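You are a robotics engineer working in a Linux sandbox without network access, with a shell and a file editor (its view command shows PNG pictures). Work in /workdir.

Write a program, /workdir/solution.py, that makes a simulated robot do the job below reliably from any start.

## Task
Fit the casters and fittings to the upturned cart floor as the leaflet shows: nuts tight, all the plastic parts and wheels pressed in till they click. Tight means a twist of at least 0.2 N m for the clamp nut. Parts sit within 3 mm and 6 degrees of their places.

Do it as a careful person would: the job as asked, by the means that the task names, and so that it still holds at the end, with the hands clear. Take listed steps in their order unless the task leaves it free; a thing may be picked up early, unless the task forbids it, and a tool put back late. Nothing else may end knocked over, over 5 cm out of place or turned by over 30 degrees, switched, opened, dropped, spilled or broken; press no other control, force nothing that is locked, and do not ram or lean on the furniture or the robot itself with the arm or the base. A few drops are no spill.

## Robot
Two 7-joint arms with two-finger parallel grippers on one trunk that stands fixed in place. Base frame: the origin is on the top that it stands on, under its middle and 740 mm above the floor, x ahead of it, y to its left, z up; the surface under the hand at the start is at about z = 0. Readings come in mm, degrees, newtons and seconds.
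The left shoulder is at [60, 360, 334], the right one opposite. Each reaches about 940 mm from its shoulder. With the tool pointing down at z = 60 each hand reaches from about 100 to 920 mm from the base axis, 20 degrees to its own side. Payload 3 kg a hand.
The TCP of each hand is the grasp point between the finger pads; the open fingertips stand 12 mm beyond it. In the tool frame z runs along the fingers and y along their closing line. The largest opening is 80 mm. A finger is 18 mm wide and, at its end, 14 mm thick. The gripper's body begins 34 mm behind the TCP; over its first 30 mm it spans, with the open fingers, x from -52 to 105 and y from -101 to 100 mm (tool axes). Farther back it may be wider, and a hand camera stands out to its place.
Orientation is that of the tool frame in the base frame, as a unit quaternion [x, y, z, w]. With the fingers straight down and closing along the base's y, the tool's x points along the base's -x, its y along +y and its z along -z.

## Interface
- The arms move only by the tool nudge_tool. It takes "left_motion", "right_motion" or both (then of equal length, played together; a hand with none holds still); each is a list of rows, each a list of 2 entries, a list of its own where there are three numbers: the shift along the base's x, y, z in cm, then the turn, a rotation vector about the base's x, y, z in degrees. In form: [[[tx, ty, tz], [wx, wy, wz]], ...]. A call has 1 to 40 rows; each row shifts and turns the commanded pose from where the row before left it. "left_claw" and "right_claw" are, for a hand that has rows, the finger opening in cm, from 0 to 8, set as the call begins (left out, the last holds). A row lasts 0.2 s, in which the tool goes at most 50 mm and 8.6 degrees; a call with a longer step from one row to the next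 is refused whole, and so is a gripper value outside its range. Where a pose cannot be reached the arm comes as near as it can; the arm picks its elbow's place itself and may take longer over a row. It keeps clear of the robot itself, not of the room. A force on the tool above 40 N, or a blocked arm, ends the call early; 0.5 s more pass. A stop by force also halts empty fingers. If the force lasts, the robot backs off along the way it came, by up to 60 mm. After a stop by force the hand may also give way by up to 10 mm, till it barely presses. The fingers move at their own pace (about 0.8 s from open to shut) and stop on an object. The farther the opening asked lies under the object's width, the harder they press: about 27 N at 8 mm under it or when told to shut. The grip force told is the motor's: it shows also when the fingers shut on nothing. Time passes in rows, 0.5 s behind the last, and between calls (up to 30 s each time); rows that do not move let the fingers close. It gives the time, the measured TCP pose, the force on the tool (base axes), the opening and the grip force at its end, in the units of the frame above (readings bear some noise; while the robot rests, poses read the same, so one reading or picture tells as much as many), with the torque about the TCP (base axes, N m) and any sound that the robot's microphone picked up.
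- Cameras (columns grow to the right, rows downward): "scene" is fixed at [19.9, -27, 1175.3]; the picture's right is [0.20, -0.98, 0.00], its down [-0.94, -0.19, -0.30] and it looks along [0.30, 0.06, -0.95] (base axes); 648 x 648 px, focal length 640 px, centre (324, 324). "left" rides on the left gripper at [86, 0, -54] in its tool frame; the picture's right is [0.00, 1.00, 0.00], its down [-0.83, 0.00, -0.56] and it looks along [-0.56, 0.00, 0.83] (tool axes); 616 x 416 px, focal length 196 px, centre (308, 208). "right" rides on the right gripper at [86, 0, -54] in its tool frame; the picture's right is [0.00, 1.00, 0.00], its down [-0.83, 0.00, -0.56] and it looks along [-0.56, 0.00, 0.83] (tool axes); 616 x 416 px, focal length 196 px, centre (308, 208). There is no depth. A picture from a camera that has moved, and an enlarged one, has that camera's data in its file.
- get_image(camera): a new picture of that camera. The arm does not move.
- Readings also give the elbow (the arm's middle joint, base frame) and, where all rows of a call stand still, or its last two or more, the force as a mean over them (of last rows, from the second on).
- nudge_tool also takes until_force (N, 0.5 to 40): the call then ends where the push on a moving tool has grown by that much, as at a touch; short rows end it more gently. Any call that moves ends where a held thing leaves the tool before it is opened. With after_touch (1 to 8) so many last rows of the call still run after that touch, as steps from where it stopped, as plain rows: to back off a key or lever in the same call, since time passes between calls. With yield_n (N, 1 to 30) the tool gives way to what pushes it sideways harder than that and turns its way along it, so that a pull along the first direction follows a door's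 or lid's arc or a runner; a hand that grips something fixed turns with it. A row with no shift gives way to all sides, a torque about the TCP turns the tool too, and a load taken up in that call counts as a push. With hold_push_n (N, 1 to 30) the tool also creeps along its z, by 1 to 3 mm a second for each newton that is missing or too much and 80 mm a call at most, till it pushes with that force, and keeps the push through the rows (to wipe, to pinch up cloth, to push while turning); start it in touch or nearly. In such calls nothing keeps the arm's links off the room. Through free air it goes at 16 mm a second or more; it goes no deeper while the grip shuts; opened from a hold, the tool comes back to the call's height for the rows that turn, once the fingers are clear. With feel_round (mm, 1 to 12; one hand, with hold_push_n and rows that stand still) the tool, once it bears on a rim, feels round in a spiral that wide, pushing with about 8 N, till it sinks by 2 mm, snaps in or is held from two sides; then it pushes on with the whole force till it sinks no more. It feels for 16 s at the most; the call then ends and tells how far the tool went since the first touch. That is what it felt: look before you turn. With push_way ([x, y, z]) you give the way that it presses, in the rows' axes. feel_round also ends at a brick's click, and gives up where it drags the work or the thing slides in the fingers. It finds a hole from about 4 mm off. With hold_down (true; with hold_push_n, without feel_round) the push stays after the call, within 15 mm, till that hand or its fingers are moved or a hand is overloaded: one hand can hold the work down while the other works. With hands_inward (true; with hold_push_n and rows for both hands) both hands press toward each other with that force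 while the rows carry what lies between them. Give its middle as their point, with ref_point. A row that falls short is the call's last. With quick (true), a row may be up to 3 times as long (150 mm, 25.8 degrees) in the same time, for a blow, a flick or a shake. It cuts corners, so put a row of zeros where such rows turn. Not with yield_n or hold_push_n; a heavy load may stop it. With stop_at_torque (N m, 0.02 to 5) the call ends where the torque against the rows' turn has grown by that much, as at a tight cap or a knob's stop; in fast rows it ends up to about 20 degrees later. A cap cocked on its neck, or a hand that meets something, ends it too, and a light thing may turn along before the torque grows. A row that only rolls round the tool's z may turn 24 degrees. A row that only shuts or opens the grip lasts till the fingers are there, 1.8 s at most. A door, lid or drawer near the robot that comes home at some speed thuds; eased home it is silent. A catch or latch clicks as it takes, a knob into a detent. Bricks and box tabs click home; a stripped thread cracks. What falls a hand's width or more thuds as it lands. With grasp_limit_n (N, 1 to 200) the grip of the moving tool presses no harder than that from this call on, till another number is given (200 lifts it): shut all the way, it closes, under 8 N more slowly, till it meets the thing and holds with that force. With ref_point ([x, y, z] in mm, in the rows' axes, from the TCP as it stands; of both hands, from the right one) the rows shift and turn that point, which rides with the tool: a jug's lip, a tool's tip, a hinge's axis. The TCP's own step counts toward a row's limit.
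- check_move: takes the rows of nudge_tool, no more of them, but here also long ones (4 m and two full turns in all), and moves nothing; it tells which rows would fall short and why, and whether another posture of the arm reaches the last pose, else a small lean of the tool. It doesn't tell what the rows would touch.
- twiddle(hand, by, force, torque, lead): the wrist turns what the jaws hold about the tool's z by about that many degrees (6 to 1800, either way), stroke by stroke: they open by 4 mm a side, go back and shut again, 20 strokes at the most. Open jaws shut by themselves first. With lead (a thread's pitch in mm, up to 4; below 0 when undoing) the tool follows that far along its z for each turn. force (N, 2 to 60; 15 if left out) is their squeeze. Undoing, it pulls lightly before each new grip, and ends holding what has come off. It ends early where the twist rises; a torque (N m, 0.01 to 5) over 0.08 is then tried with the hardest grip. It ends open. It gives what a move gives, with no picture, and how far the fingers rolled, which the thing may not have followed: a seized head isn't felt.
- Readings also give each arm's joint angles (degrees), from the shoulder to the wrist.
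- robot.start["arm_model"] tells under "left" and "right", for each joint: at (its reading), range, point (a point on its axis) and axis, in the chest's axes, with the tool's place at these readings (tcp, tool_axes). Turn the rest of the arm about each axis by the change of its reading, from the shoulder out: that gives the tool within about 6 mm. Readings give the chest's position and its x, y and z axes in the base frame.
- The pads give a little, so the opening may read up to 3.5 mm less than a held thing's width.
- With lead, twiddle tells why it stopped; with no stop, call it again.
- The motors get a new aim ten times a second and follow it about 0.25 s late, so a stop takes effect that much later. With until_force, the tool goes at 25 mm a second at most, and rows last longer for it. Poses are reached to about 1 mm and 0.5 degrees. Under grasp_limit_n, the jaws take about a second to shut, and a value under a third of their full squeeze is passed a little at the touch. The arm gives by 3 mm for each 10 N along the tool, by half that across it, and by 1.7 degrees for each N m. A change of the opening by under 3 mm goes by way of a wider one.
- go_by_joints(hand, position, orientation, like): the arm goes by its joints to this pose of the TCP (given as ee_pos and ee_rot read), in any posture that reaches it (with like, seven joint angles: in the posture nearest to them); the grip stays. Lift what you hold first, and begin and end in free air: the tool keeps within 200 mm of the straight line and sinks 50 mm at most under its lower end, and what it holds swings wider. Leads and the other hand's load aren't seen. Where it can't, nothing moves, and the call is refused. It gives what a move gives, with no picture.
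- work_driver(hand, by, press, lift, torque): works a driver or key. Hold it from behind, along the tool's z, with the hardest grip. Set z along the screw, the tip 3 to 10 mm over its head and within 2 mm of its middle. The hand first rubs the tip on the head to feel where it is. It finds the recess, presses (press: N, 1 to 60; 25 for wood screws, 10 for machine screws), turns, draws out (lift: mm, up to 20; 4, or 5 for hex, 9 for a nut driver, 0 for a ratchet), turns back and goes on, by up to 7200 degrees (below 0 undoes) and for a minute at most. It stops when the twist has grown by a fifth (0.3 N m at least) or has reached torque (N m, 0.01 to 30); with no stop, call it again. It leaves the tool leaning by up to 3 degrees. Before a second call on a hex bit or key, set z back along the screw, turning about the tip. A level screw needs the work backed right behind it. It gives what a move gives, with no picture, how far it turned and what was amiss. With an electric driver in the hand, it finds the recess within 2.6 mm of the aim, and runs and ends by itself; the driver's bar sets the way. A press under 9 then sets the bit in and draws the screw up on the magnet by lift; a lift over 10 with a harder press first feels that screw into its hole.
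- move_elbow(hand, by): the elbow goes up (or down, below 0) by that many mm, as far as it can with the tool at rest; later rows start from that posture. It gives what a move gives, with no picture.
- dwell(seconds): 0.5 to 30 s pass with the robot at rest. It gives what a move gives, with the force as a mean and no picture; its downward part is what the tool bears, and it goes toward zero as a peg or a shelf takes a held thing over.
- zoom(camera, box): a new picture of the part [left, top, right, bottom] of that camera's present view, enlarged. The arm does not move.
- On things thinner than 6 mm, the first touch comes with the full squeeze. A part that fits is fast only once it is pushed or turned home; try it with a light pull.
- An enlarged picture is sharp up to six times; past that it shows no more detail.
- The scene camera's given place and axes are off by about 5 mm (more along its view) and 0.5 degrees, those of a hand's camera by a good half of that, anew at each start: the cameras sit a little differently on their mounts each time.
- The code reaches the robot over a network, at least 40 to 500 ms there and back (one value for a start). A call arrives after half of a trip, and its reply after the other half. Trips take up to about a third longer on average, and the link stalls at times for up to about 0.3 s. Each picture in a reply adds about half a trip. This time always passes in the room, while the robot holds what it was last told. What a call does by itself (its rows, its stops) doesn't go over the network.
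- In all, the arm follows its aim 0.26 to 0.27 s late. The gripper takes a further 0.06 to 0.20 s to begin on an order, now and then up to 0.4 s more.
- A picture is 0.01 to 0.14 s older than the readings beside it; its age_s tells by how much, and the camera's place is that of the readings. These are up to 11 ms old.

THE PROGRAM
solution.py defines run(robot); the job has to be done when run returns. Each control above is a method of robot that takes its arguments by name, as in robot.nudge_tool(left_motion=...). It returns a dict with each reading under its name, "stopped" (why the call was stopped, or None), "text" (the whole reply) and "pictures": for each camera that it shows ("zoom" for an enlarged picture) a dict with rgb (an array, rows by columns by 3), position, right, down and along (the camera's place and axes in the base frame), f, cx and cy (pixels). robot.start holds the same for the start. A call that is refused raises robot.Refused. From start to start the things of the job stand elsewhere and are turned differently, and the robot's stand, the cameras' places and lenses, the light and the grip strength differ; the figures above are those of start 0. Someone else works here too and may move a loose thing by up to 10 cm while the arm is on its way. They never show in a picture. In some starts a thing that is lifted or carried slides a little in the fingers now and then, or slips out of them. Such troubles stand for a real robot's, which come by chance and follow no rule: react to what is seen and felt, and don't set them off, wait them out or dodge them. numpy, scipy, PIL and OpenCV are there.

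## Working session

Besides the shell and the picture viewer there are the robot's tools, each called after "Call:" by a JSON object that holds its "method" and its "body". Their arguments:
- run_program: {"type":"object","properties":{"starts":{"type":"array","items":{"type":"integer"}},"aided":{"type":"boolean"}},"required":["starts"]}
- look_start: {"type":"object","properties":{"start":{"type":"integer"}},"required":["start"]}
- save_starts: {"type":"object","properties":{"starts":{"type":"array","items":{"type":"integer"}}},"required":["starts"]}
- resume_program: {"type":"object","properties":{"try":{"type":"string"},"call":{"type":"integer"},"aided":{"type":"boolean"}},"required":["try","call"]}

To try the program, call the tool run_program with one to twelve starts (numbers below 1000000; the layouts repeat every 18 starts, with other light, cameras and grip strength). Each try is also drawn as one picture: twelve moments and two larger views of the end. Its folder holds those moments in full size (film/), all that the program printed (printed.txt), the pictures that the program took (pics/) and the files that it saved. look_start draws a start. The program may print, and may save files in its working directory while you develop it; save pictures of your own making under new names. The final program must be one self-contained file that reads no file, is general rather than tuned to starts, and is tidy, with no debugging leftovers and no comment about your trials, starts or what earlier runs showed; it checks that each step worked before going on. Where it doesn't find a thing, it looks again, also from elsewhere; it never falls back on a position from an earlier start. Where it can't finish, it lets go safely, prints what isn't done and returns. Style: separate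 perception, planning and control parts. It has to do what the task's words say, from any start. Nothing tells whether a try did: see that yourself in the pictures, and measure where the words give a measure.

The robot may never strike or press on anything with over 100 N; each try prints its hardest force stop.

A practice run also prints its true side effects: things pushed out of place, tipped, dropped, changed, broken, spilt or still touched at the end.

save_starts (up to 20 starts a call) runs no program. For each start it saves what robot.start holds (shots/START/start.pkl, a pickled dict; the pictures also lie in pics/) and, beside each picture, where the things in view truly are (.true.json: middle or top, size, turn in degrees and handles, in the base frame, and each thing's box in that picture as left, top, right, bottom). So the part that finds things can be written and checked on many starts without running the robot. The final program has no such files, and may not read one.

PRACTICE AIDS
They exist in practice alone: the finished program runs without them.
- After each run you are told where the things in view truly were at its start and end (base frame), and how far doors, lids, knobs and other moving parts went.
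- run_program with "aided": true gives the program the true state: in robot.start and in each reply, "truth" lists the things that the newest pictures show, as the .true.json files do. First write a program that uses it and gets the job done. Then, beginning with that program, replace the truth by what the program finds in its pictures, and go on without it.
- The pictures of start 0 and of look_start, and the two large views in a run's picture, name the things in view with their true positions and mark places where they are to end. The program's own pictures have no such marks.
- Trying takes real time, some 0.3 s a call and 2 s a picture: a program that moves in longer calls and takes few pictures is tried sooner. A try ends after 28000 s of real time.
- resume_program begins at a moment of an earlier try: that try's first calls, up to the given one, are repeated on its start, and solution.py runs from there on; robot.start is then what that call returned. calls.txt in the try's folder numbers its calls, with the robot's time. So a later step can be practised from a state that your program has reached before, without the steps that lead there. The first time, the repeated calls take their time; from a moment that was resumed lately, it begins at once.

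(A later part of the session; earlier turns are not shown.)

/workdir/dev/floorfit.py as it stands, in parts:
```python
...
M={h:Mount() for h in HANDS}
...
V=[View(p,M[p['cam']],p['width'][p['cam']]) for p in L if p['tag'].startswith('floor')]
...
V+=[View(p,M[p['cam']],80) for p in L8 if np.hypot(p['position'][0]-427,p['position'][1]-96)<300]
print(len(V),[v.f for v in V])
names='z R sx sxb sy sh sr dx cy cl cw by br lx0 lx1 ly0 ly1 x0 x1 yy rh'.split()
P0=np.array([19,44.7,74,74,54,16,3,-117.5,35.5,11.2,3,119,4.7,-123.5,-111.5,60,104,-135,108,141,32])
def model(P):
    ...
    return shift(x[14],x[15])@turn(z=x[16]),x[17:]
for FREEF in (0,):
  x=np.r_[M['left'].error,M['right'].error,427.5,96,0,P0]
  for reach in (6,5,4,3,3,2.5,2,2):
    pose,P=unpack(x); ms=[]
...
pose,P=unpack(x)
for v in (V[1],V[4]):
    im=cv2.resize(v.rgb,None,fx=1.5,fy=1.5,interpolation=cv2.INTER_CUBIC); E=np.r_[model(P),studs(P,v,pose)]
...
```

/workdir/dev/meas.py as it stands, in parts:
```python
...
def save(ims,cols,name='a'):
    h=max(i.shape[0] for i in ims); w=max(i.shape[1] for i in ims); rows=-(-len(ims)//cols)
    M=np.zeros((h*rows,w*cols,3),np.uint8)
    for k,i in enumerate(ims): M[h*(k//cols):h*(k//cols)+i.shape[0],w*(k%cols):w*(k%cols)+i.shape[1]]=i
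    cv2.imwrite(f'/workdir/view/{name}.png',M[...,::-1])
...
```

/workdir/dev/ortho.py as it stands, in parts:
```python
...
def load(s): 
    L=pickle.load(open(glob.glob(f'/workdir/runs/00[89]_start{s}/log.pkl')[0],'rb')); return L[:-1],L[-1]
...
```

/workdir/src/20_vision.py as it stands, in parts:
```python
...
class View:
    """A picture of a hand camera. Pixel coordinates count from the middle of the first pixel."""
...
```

Call:
{"method": "run_program", "body": {"starts": [2]}}

```text
start 2: the program ran to its end; ended at 329 s after 203 calls; force stops 1, the hardest at 40 N; side effects: none; picture: runs/010_start2/film.png
truly, at the start (base frame, mm): axle rail middle [391.0, 520.0, 7.0], turned -90.0 degrees; axle rail middle [547.0, 497.0, 7.0], turned -109.0 degrees; caster fork middle [195.0, 193.0, 20.0], turned -102.0 degrees; caster fork middle [311.0, 266.0, 20.0], turned -75.0 degrees; caster fork middle [435.0, 293.0, 20.0], turned -44.0 degrees; caster fork middle [240.0, 428.0, 20.0], turned 106.0 degrees; canister ring middle [483.0, -98.0, 14.0], turned -91.0 degrees; door catch middle [370.0, -125.0, 13.0], turned -8.0 degrees; door catch middle [279.0, -424.0, 13.0], turned 81.0 degrees; pivot bush middle [453.0, -183.0, 12.0], turned 11.0 degrees; pivot bush middle [338.0, -404.0, 12.0], turned -143.0 degrees; clamp nut middle [158.0, -5.0, 11.0], turned 60.0 degrees; clamp nut middle [221.0, 131.0, 11.0], turned -58.0 degrees; clamp nut middle [359.0, -294.0, 11.0], turned 88.0 degrees; clamp nut middle [567.0, -212.0, 11.0], turned -2.0 degrees; small wheel middle [141.0, -150.0, 25.0], turned 10.0 degrees
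truly, at the end (base frame, mm): axle rail middle [391.0, 520.0, 7.0], turned -90.0 degrees; axle rail middle [547.0, 497.0, 7.0], turned -109.0 degrees; caster fork middle [195.0, 193.0, 20.0], turned -102.0 degrees; caster fork middle [311.0, 266.0, 20.0], turned -75.0 degrees; caster fork middle [435.0, 293.0, 20.0], turned -44.0 degrees; canister ring middle [483.0, -98.0, 14.0], turned -91.0 degrees; door catch middle [370.0, -125.0, 13.0], turned -8.0 degrees; door catch middle [279.0, -424.0, 13.0], turned 81.0 degrees; pivot bush middle [453.0, -183.0, 12.0], turned 11.0 degrees; pivot bush middle [338.0, -404.0, 12.0], turned -143.0 degrees; clamp nut middle [158.0, -5.0, 11.0], turned 60.0 degrees; clamp nut middle [221.0, 131.0, 11.0], turned -58.0 degrees; clamp nut middle [359.0, -294.0, 11.0], turned 88.0 degrees; clamp nut middle [567.0, -212.0, 11.0], turned -2.0 degrees; small wheel middle [141.0, -150.0, 25.0], turned 10.0 degrees; small wheel middle [216.0, 50.0, 25.0], turned -85.0 degrees
ng as the tool got
rim back [536.2, 96.1, 39.5] [0.0, 1.0, -0.001, -0.001] [-0.2  0.3  0.9]
STOP stopped in row 19 (right hand): the force on the tool changed by as much as was asked; the commanded pose now lies on the row's line, as far along as the tool got
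block [459.9, -269.2, 28.4] [0.0, 1.0, -0.001, 0.0] [ 0.4 -0.5 -0.2]
STOP stopped in row 22 (right hand): the force on the tool passed its limit at 40 N (the readings are from after the stop); the commanded pose is now the measured one
strip [303.6, -148.5, 20.3] [0.001, 1.0, 0.0, 0.0] [0.9 0.  1.1]
STOP stopped in row 9 (right hand): the force on the tool changed by as much as was asked; the commanded pose now lies on the row's line, as far along as the tool got
table [399.6, -421.3, 12.4] [-0.001, 1.0, -0.003, 0.002] [ 0.  -0.7 -0.3]
w 80 80.3
w 40 40.2
w 0 0.0
STOP stopped in row 13 (left hand): the force on the tool changed by as much as was asked; the commanded pose now lies on the row's line, as far along as the tool got
floor front [352.4, 95.9, 29.3] [0.003, 1.0, -0.002, 0.001] [-0.5  1.1 -0.4]
STOP stopped in row 14 (left hand): the force on the tool changed by as much as was asked; the commanded pose now lies on the row's line, as far along as the tool got
floor back [504.2, 96.2, 29.4] [0.0, 1.0, -0.002, 0.0] [0.3 0.4 0.4]
STOP stopped in row 12 (left hand): the force on the tool changed by as much as was asked; the commanded pose now lies on the row's line, as far along as the tool got
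stud top [352.7, 149.4, 49.4] [0.001, 1.0, -0.002, 0.0] [-0.2 -0.9 -0.3]
STOP stopped in row 6 (left hand): the force on the tool changed by as much as was asked; the commanded pose now lies on the row's line, as far along as the tool got
stud +x [340.3, 150.4, 38.0] [0.0, 1.0, 0.003, 0.0] [-0.7  0.5 -0.1]
STOP stopped in row 8 (left hand): the force on the tool changed by as much as was asked; the commanded pose now lies on the row's line, as far along as the tool got
stud -x [363.7, 150.4, 37.2] [0.001, 1.0, -0.002, 0.001] [ 0.  -0.5 -0.3]
STOP stopped in row 8 (left hand): the force on the tool changed by as much as was asked; the commanded pose now lies on the row's line, as far along as the tool got
stud +y [352.8, 134.8, 38.0] [-0.002, 1.0, 0.0, 0.001] [-0.5  0.4  0.7]
STOP stopped in row 9 (left hand): the force on the tool changed by as much as was asked; the commanded pose now lies on the row's line, as far along as the tool got
stud -y [354.8, 167.0, 37.6] [0.003, 1.0, 0.0, 0.001] [ 1.3 -0.8  0.2]
```

```bash
cd /workdir && grep -v STOP runs/010_start2/printed.txt; grep -c STOP runs/010_start2/printed.txt; sed -n 40,60p runs/010_start2/calls.txt | cut -c1-200; python - <<'E'
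import pickle,sys; sys.path.insert(0,'dev')
import meas
L=pickle.load(open('runs/010_start2/log.pkl','rb'))
meas.save([p['rgb'] for p in L if p['tag']=='finger'],3)
E
```

```text
w 80 79.9
w 40 39.9
w 0 0.0
floor front [353.2, 94.8, 29.4] [-0.001, 1.0, -0.002, -0.001] [-1.1  0.3  2. ]
floor back [501.0, 96.6, 29.6] [-0.001, 1.0, 0.001, 0.0] [0.1 0.1 0.4]
stud top [353.0, 149.9, 49.3] [0.001, 1.0, -0.003, 0.001] [-0.7  0.7  1.5]
stud +x [340.3, 150.0, 38.3] [0.001, 1.0, -0.001, -0.002] [ 0.2  0.7 -0.3]
stud -x [363.6, 151.3, 36.8] [0.001, 1.0, 0.0, 0.003] [ 0.3 -0.3 -1.1]
stud +y [353.3, 134.9, 37.8] [-0.001, 1.0, -0.001, 0.0] [ 0.3 -0.1  0. ]
stud -y [353.3, 167.3, 38.0] [0.0, 1.0, -0.002, 0.003] [-1.   1.3 -1.2]
rim door [289.4, 96.6, 39.4] [-0.001, 1.0, -0.001, -0.001] [ 1.3  0.  -1.6]
rim side [426.7, -43.8, 39.4] [0.0, 1.0, 0.003, 0.0] [0.7 0.1 0.9]
rim back [536.2, 96.1, 39.5] [0.0, 1.0, -0.001, -0.001] [-0.2  0.3  0.9]
block [459.9, -269.2, 28.4] [0.0, 1.0, -0.001, 0.0] [ 0.4 -0.5 -0.2]
strip [303.6, -148.5, 20.3] [0.001, 1.0, 0.0, 0.0] [0.9 0.  1.1]
table [399.6, -421.3, 12.4] [-0.001, 1.0, -0.003, 0.002] [ 0.  -0.7 -0.3]
w 80 80.3
w 40 40.2
w 0 0.0
floor front [352.4, 95.9, 29.3] [0.003, 1.0, -0.002, 0.001] [-0.5  1.1 -0.4]
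floor back [504.2, 96.2, 29.4] [0.0, 1.0, -0.002, 0.0] [0.3 0.4 0.4]
stud top [352.7, 149.4, 49.4] [0.001, 1.0, -0.002, 0.0] [-0.2 -0.9 -0.3]
stud +x [340.3, 150.4, 38.0] [0.0, 1.0, 0.003, 0.0] [-0.7  0.5 -0.1]
stud -x [363.7, 150.4, 37.2] [0.001, 1.0, -0.002, 0.001] [ 0.  -0.5 -0.3]
stud +y [352.8, 134.8, 38.0] [-0.002, 1.0, 0.0, 0.001] [-0.5  0.4  0.7]
stud -y [354.8, 167.0, 37.6] [0.003, 1.0, 0.0, 0.001] [ 1.3 -0.8  0.2]
20
40 64.3 s nudge_tool
41 68.2 s nudge_tool
42 69.5 s dwell
43 70.7 s nudge_tool
44 71.9 s nudge_tool
45 73.8 s nudge_tool
46 75.1 s nudge_tool
47 76.6 s nudge_tool
48 79.7 s nudge_tool
49 81.1 s dwell
50 82.2 s nudge_tool
51 83.3 s nudge_tool
52 84.4 s nudge_tool
53 85.7 s nudge_tool
54 87.2 s nudge_tool
55 89.3 s nudge_tool
56 90.7 s dwell
57 91.8 s nudge_tool
58 92.8 s nudge_tool
59 93.9 s nudge_tool
60 95.2 s nudge_tool
```

View /workdir/view/a.png

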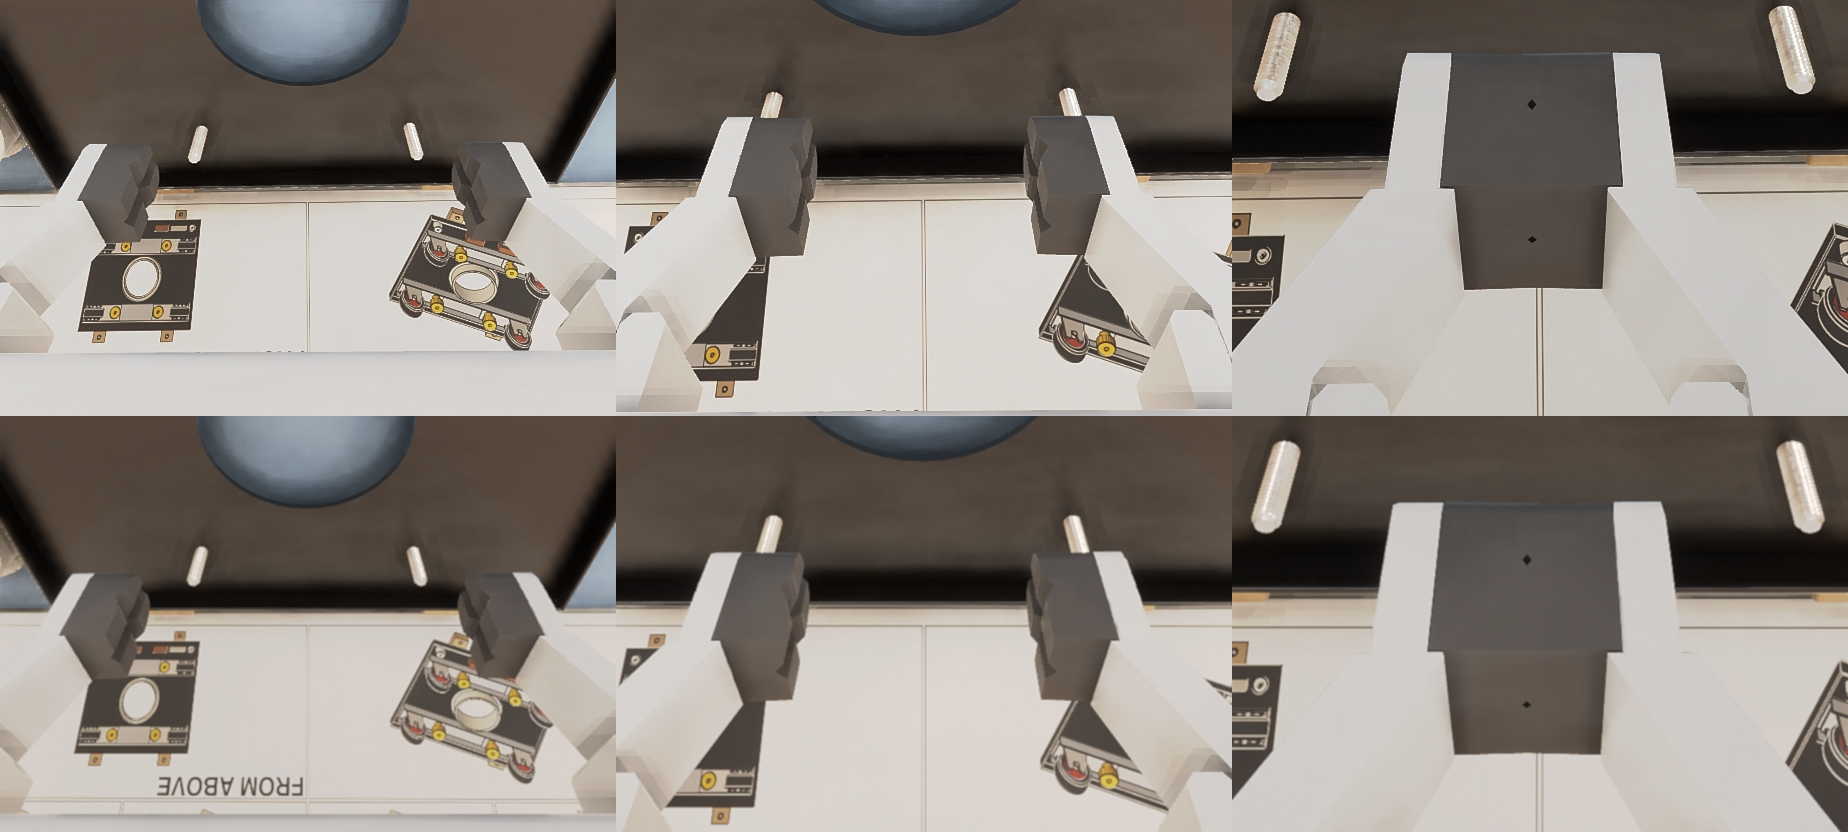

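```bash
cd /workdir && python - <<'E'
s=open('dev/floorfit.py').read()
s=s.replace("print(len(V),[v.f for v in V])","V+=[View(p,M[p['cam']],80) for p in pickle.load(open('runs/010_start2/log.pkl','rb')) if p['tag']=='floor']")
s=s.replace("P0=np.array([19,44.7,74,74,54,16,3,-117.5,35.5,11.2,3,119,4.7,-123.5,-111.5,60,104,-135,108,141,32])","P0=np.array([17,45.5,75,75,55,20,3,-118.5,36,11.4,3.2,120,4.7,-125,-112,60.7,106,-138,110.5,140.5,27])")
s=s.replace("for FREEF in (0,)","for FREEF in (0,1)").replace("(6,5,4,3,3,2.5,2,2)","(6,4,3,2.5,2)")
s=s.replace("for v in (V[1],V[4]):","for v in (V[21],V[22]):")
open('dev/floorfit.py','w').write(s)
E
time python dev/floorfit.py
```

```text
med 0.30330435347334483
[ 1.631 -1.56   2.259  0.023 -0.107  0.116 -0.001] [ 1.535 -0.002 -3.526 -0.002 -0.07   0.305  0.001] [427.452  96.02   -0.   ]
{'z': 16.04, 'R': 45.5, 'sx': 75.42, 'sxb': 74.72, 'sy': 55.03, 'sh': 19.06, 'sr': 3.17, 'dx': -118.42, 'cy': 36.01, 'cl': 11.39, 'cw': 3.33, 'by': 120.03, 'br': 4.78, 'lx0': -124.93, 'lx1': -112.09, 'ly0': 60.65, 'ly1': 105.62, 'x0': -137.45, 'x1': 110.27, 'yy': 140.16, 'rh': 26.05}
med 0.3020022979855644
[ 1.629 -1.588  2.416  0.017 -0.105  0.106 -0.117] [ 1.516  0.037 -3.85   0.002 -0.064  0.296  0.119] [427.448  96.022   0.009]
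{'z': 16.07, 'R': 45.51, 'sx': 75.44, 'sxb': 74.75, 'sy': 55.04, 'sh': 19.07, 'sr': 3.17, 'dx': -118.46, 'cy': 36.01, 'cl': 11.4, 'cw': 3.32, 'by': 120.06, 'br': 4.77, 'lx0': -124.93, 'lx1': -112.11, 'ly0': 60.67, 'ly1': 105.65, 'x0': -137.47, 'x1': 110.32, 'yy': 140.2, 'rh': 26.06}
real	0m46.679s
user	0m46.851s
sys	0m1.252s
```

View /workdir/view/a.png

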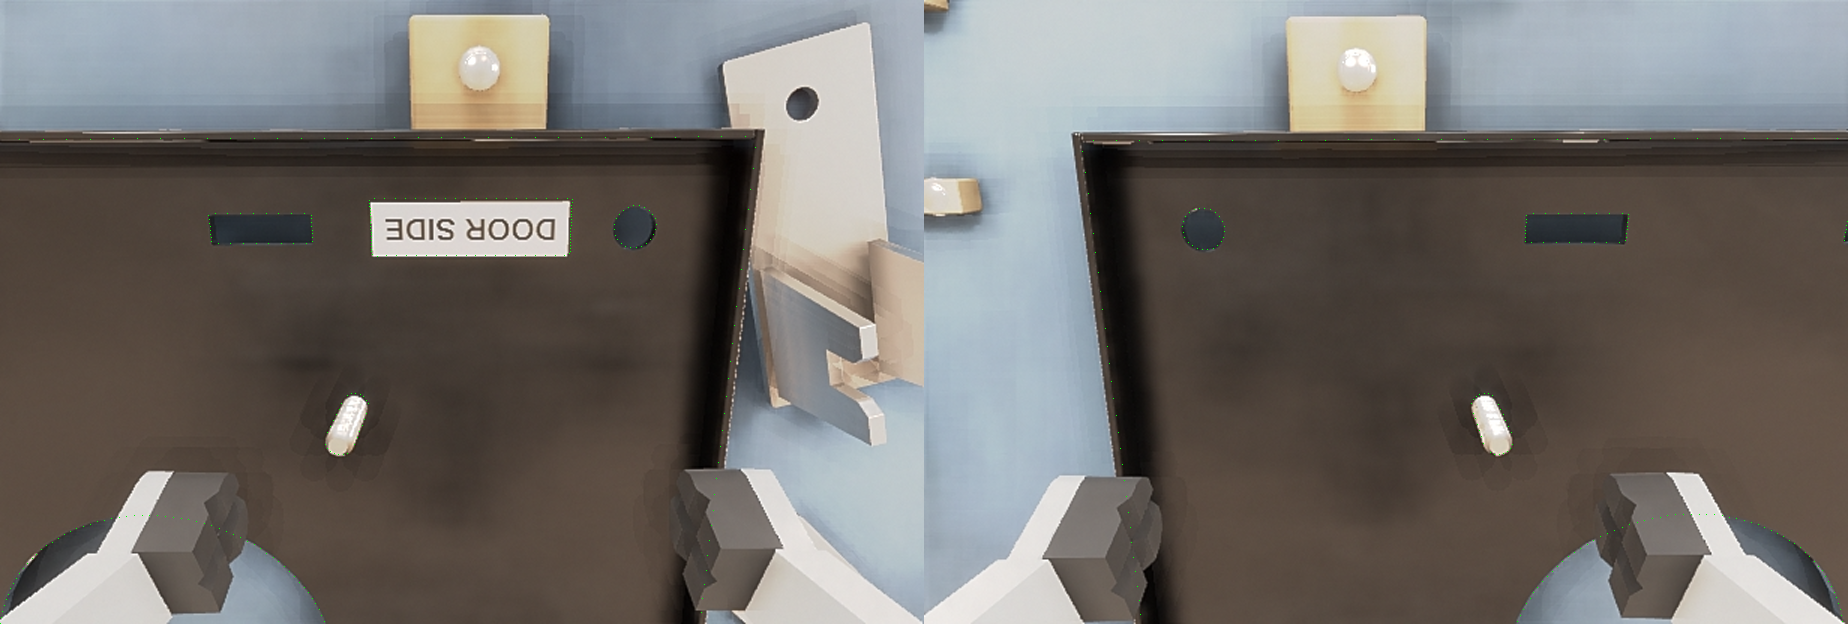

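```bash
cd /workdir && python - <<'E'
import pickle
for r in ('004_start2','007_start2'):
    L=pickle.load(open(f'runs/{r}/log.pkl','rb'))
    print(r,[(i,p['tag'],p['cam'][0],int(p['f'])) for i,p in enumerate(L)])
import sys; sys.path.insert(0,'dev'); import meas
L=pickle.load(open('runs/004_start2/log.pkl','rb'))
meas.save([p['rgb'] for p in L][:12],3)
meas.save([p['rgb'] for p in L][12:24],3,'b')
E
```

```text
004_start2 [(0, 'nut', 'r', 1171), (1, 'nuttop', 'r', 947), (2, 'bush', 'r', 1164), (3, 'bushtop', 'r', 1086), (4, 'catch', 'r', 1164), (5, 'catch', 'r', 1160), (6, 'catch', 'r', 1147), (7, 'catch', 'r', 1147), (8, 'catchtop', 'r', 806), (9, 'wheel', 'r', 1164), (10, 'wheel', 'r', 1164), (11, 'wheeltop', 'r', 1164), (12, 'ring', 'r', 504), (13, 'ringtop', 'r', 311), (14, 'fork', 'l', 848), (15, 'fork', 'l', 848), (16, 'forktop', 'l', 848), (17, 'rail', 'l', 696), (18, 'railtop', 'l', 440), (19, 'railend', 'l', 935), (20, 'railend', 'l', 915), (21, 'railendtop', 'l', 594)]
007_start2 [(0, 'floor', 'r', 313), (1, 'floor', 'r', 314), (2, 'floor', 'r', 313), (3, 'floor', 'r', 316), (4, 'floor', 'r', 380), (5, 'floorfull', 'r', 195), (6, 'floor', 'l', 312), (7, 'floor', 'l', 314), (8, 'floor', 'l', 314), (9, 'floor', 'l', 314), (10, 'floor', 'l', 379), (11, 'floorfull', 'l', 195), (12, 'hand', 'l', 406), (13, 'hand', 'l', 1171), (14, 'hand', 'l', 406), (15, 'hand', 'l', 1171), (16, 'catchheld', 'r', 641), (17, 'catch', 'l', 1171), (18, 'catch', 'l', 1171), (19, 'bushheld', 'r', 641), (20, 'bush', 'l', 1171), (21, 'nutheld', 'r', 641), (22, 'nut', 'l', 1171), (23, 'wheelheld', 'r', 641), (24, 'wheel', 'l', 1171), (25, 'wheel', 'l', 1171), (26, 'ringheld', 'r', 641), (27, 'ring', 'l', 788), (28, 'fork', 'l', 577), (29, 'fork', 'l', 578), (30, 'fork', 'l', 628)]
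```

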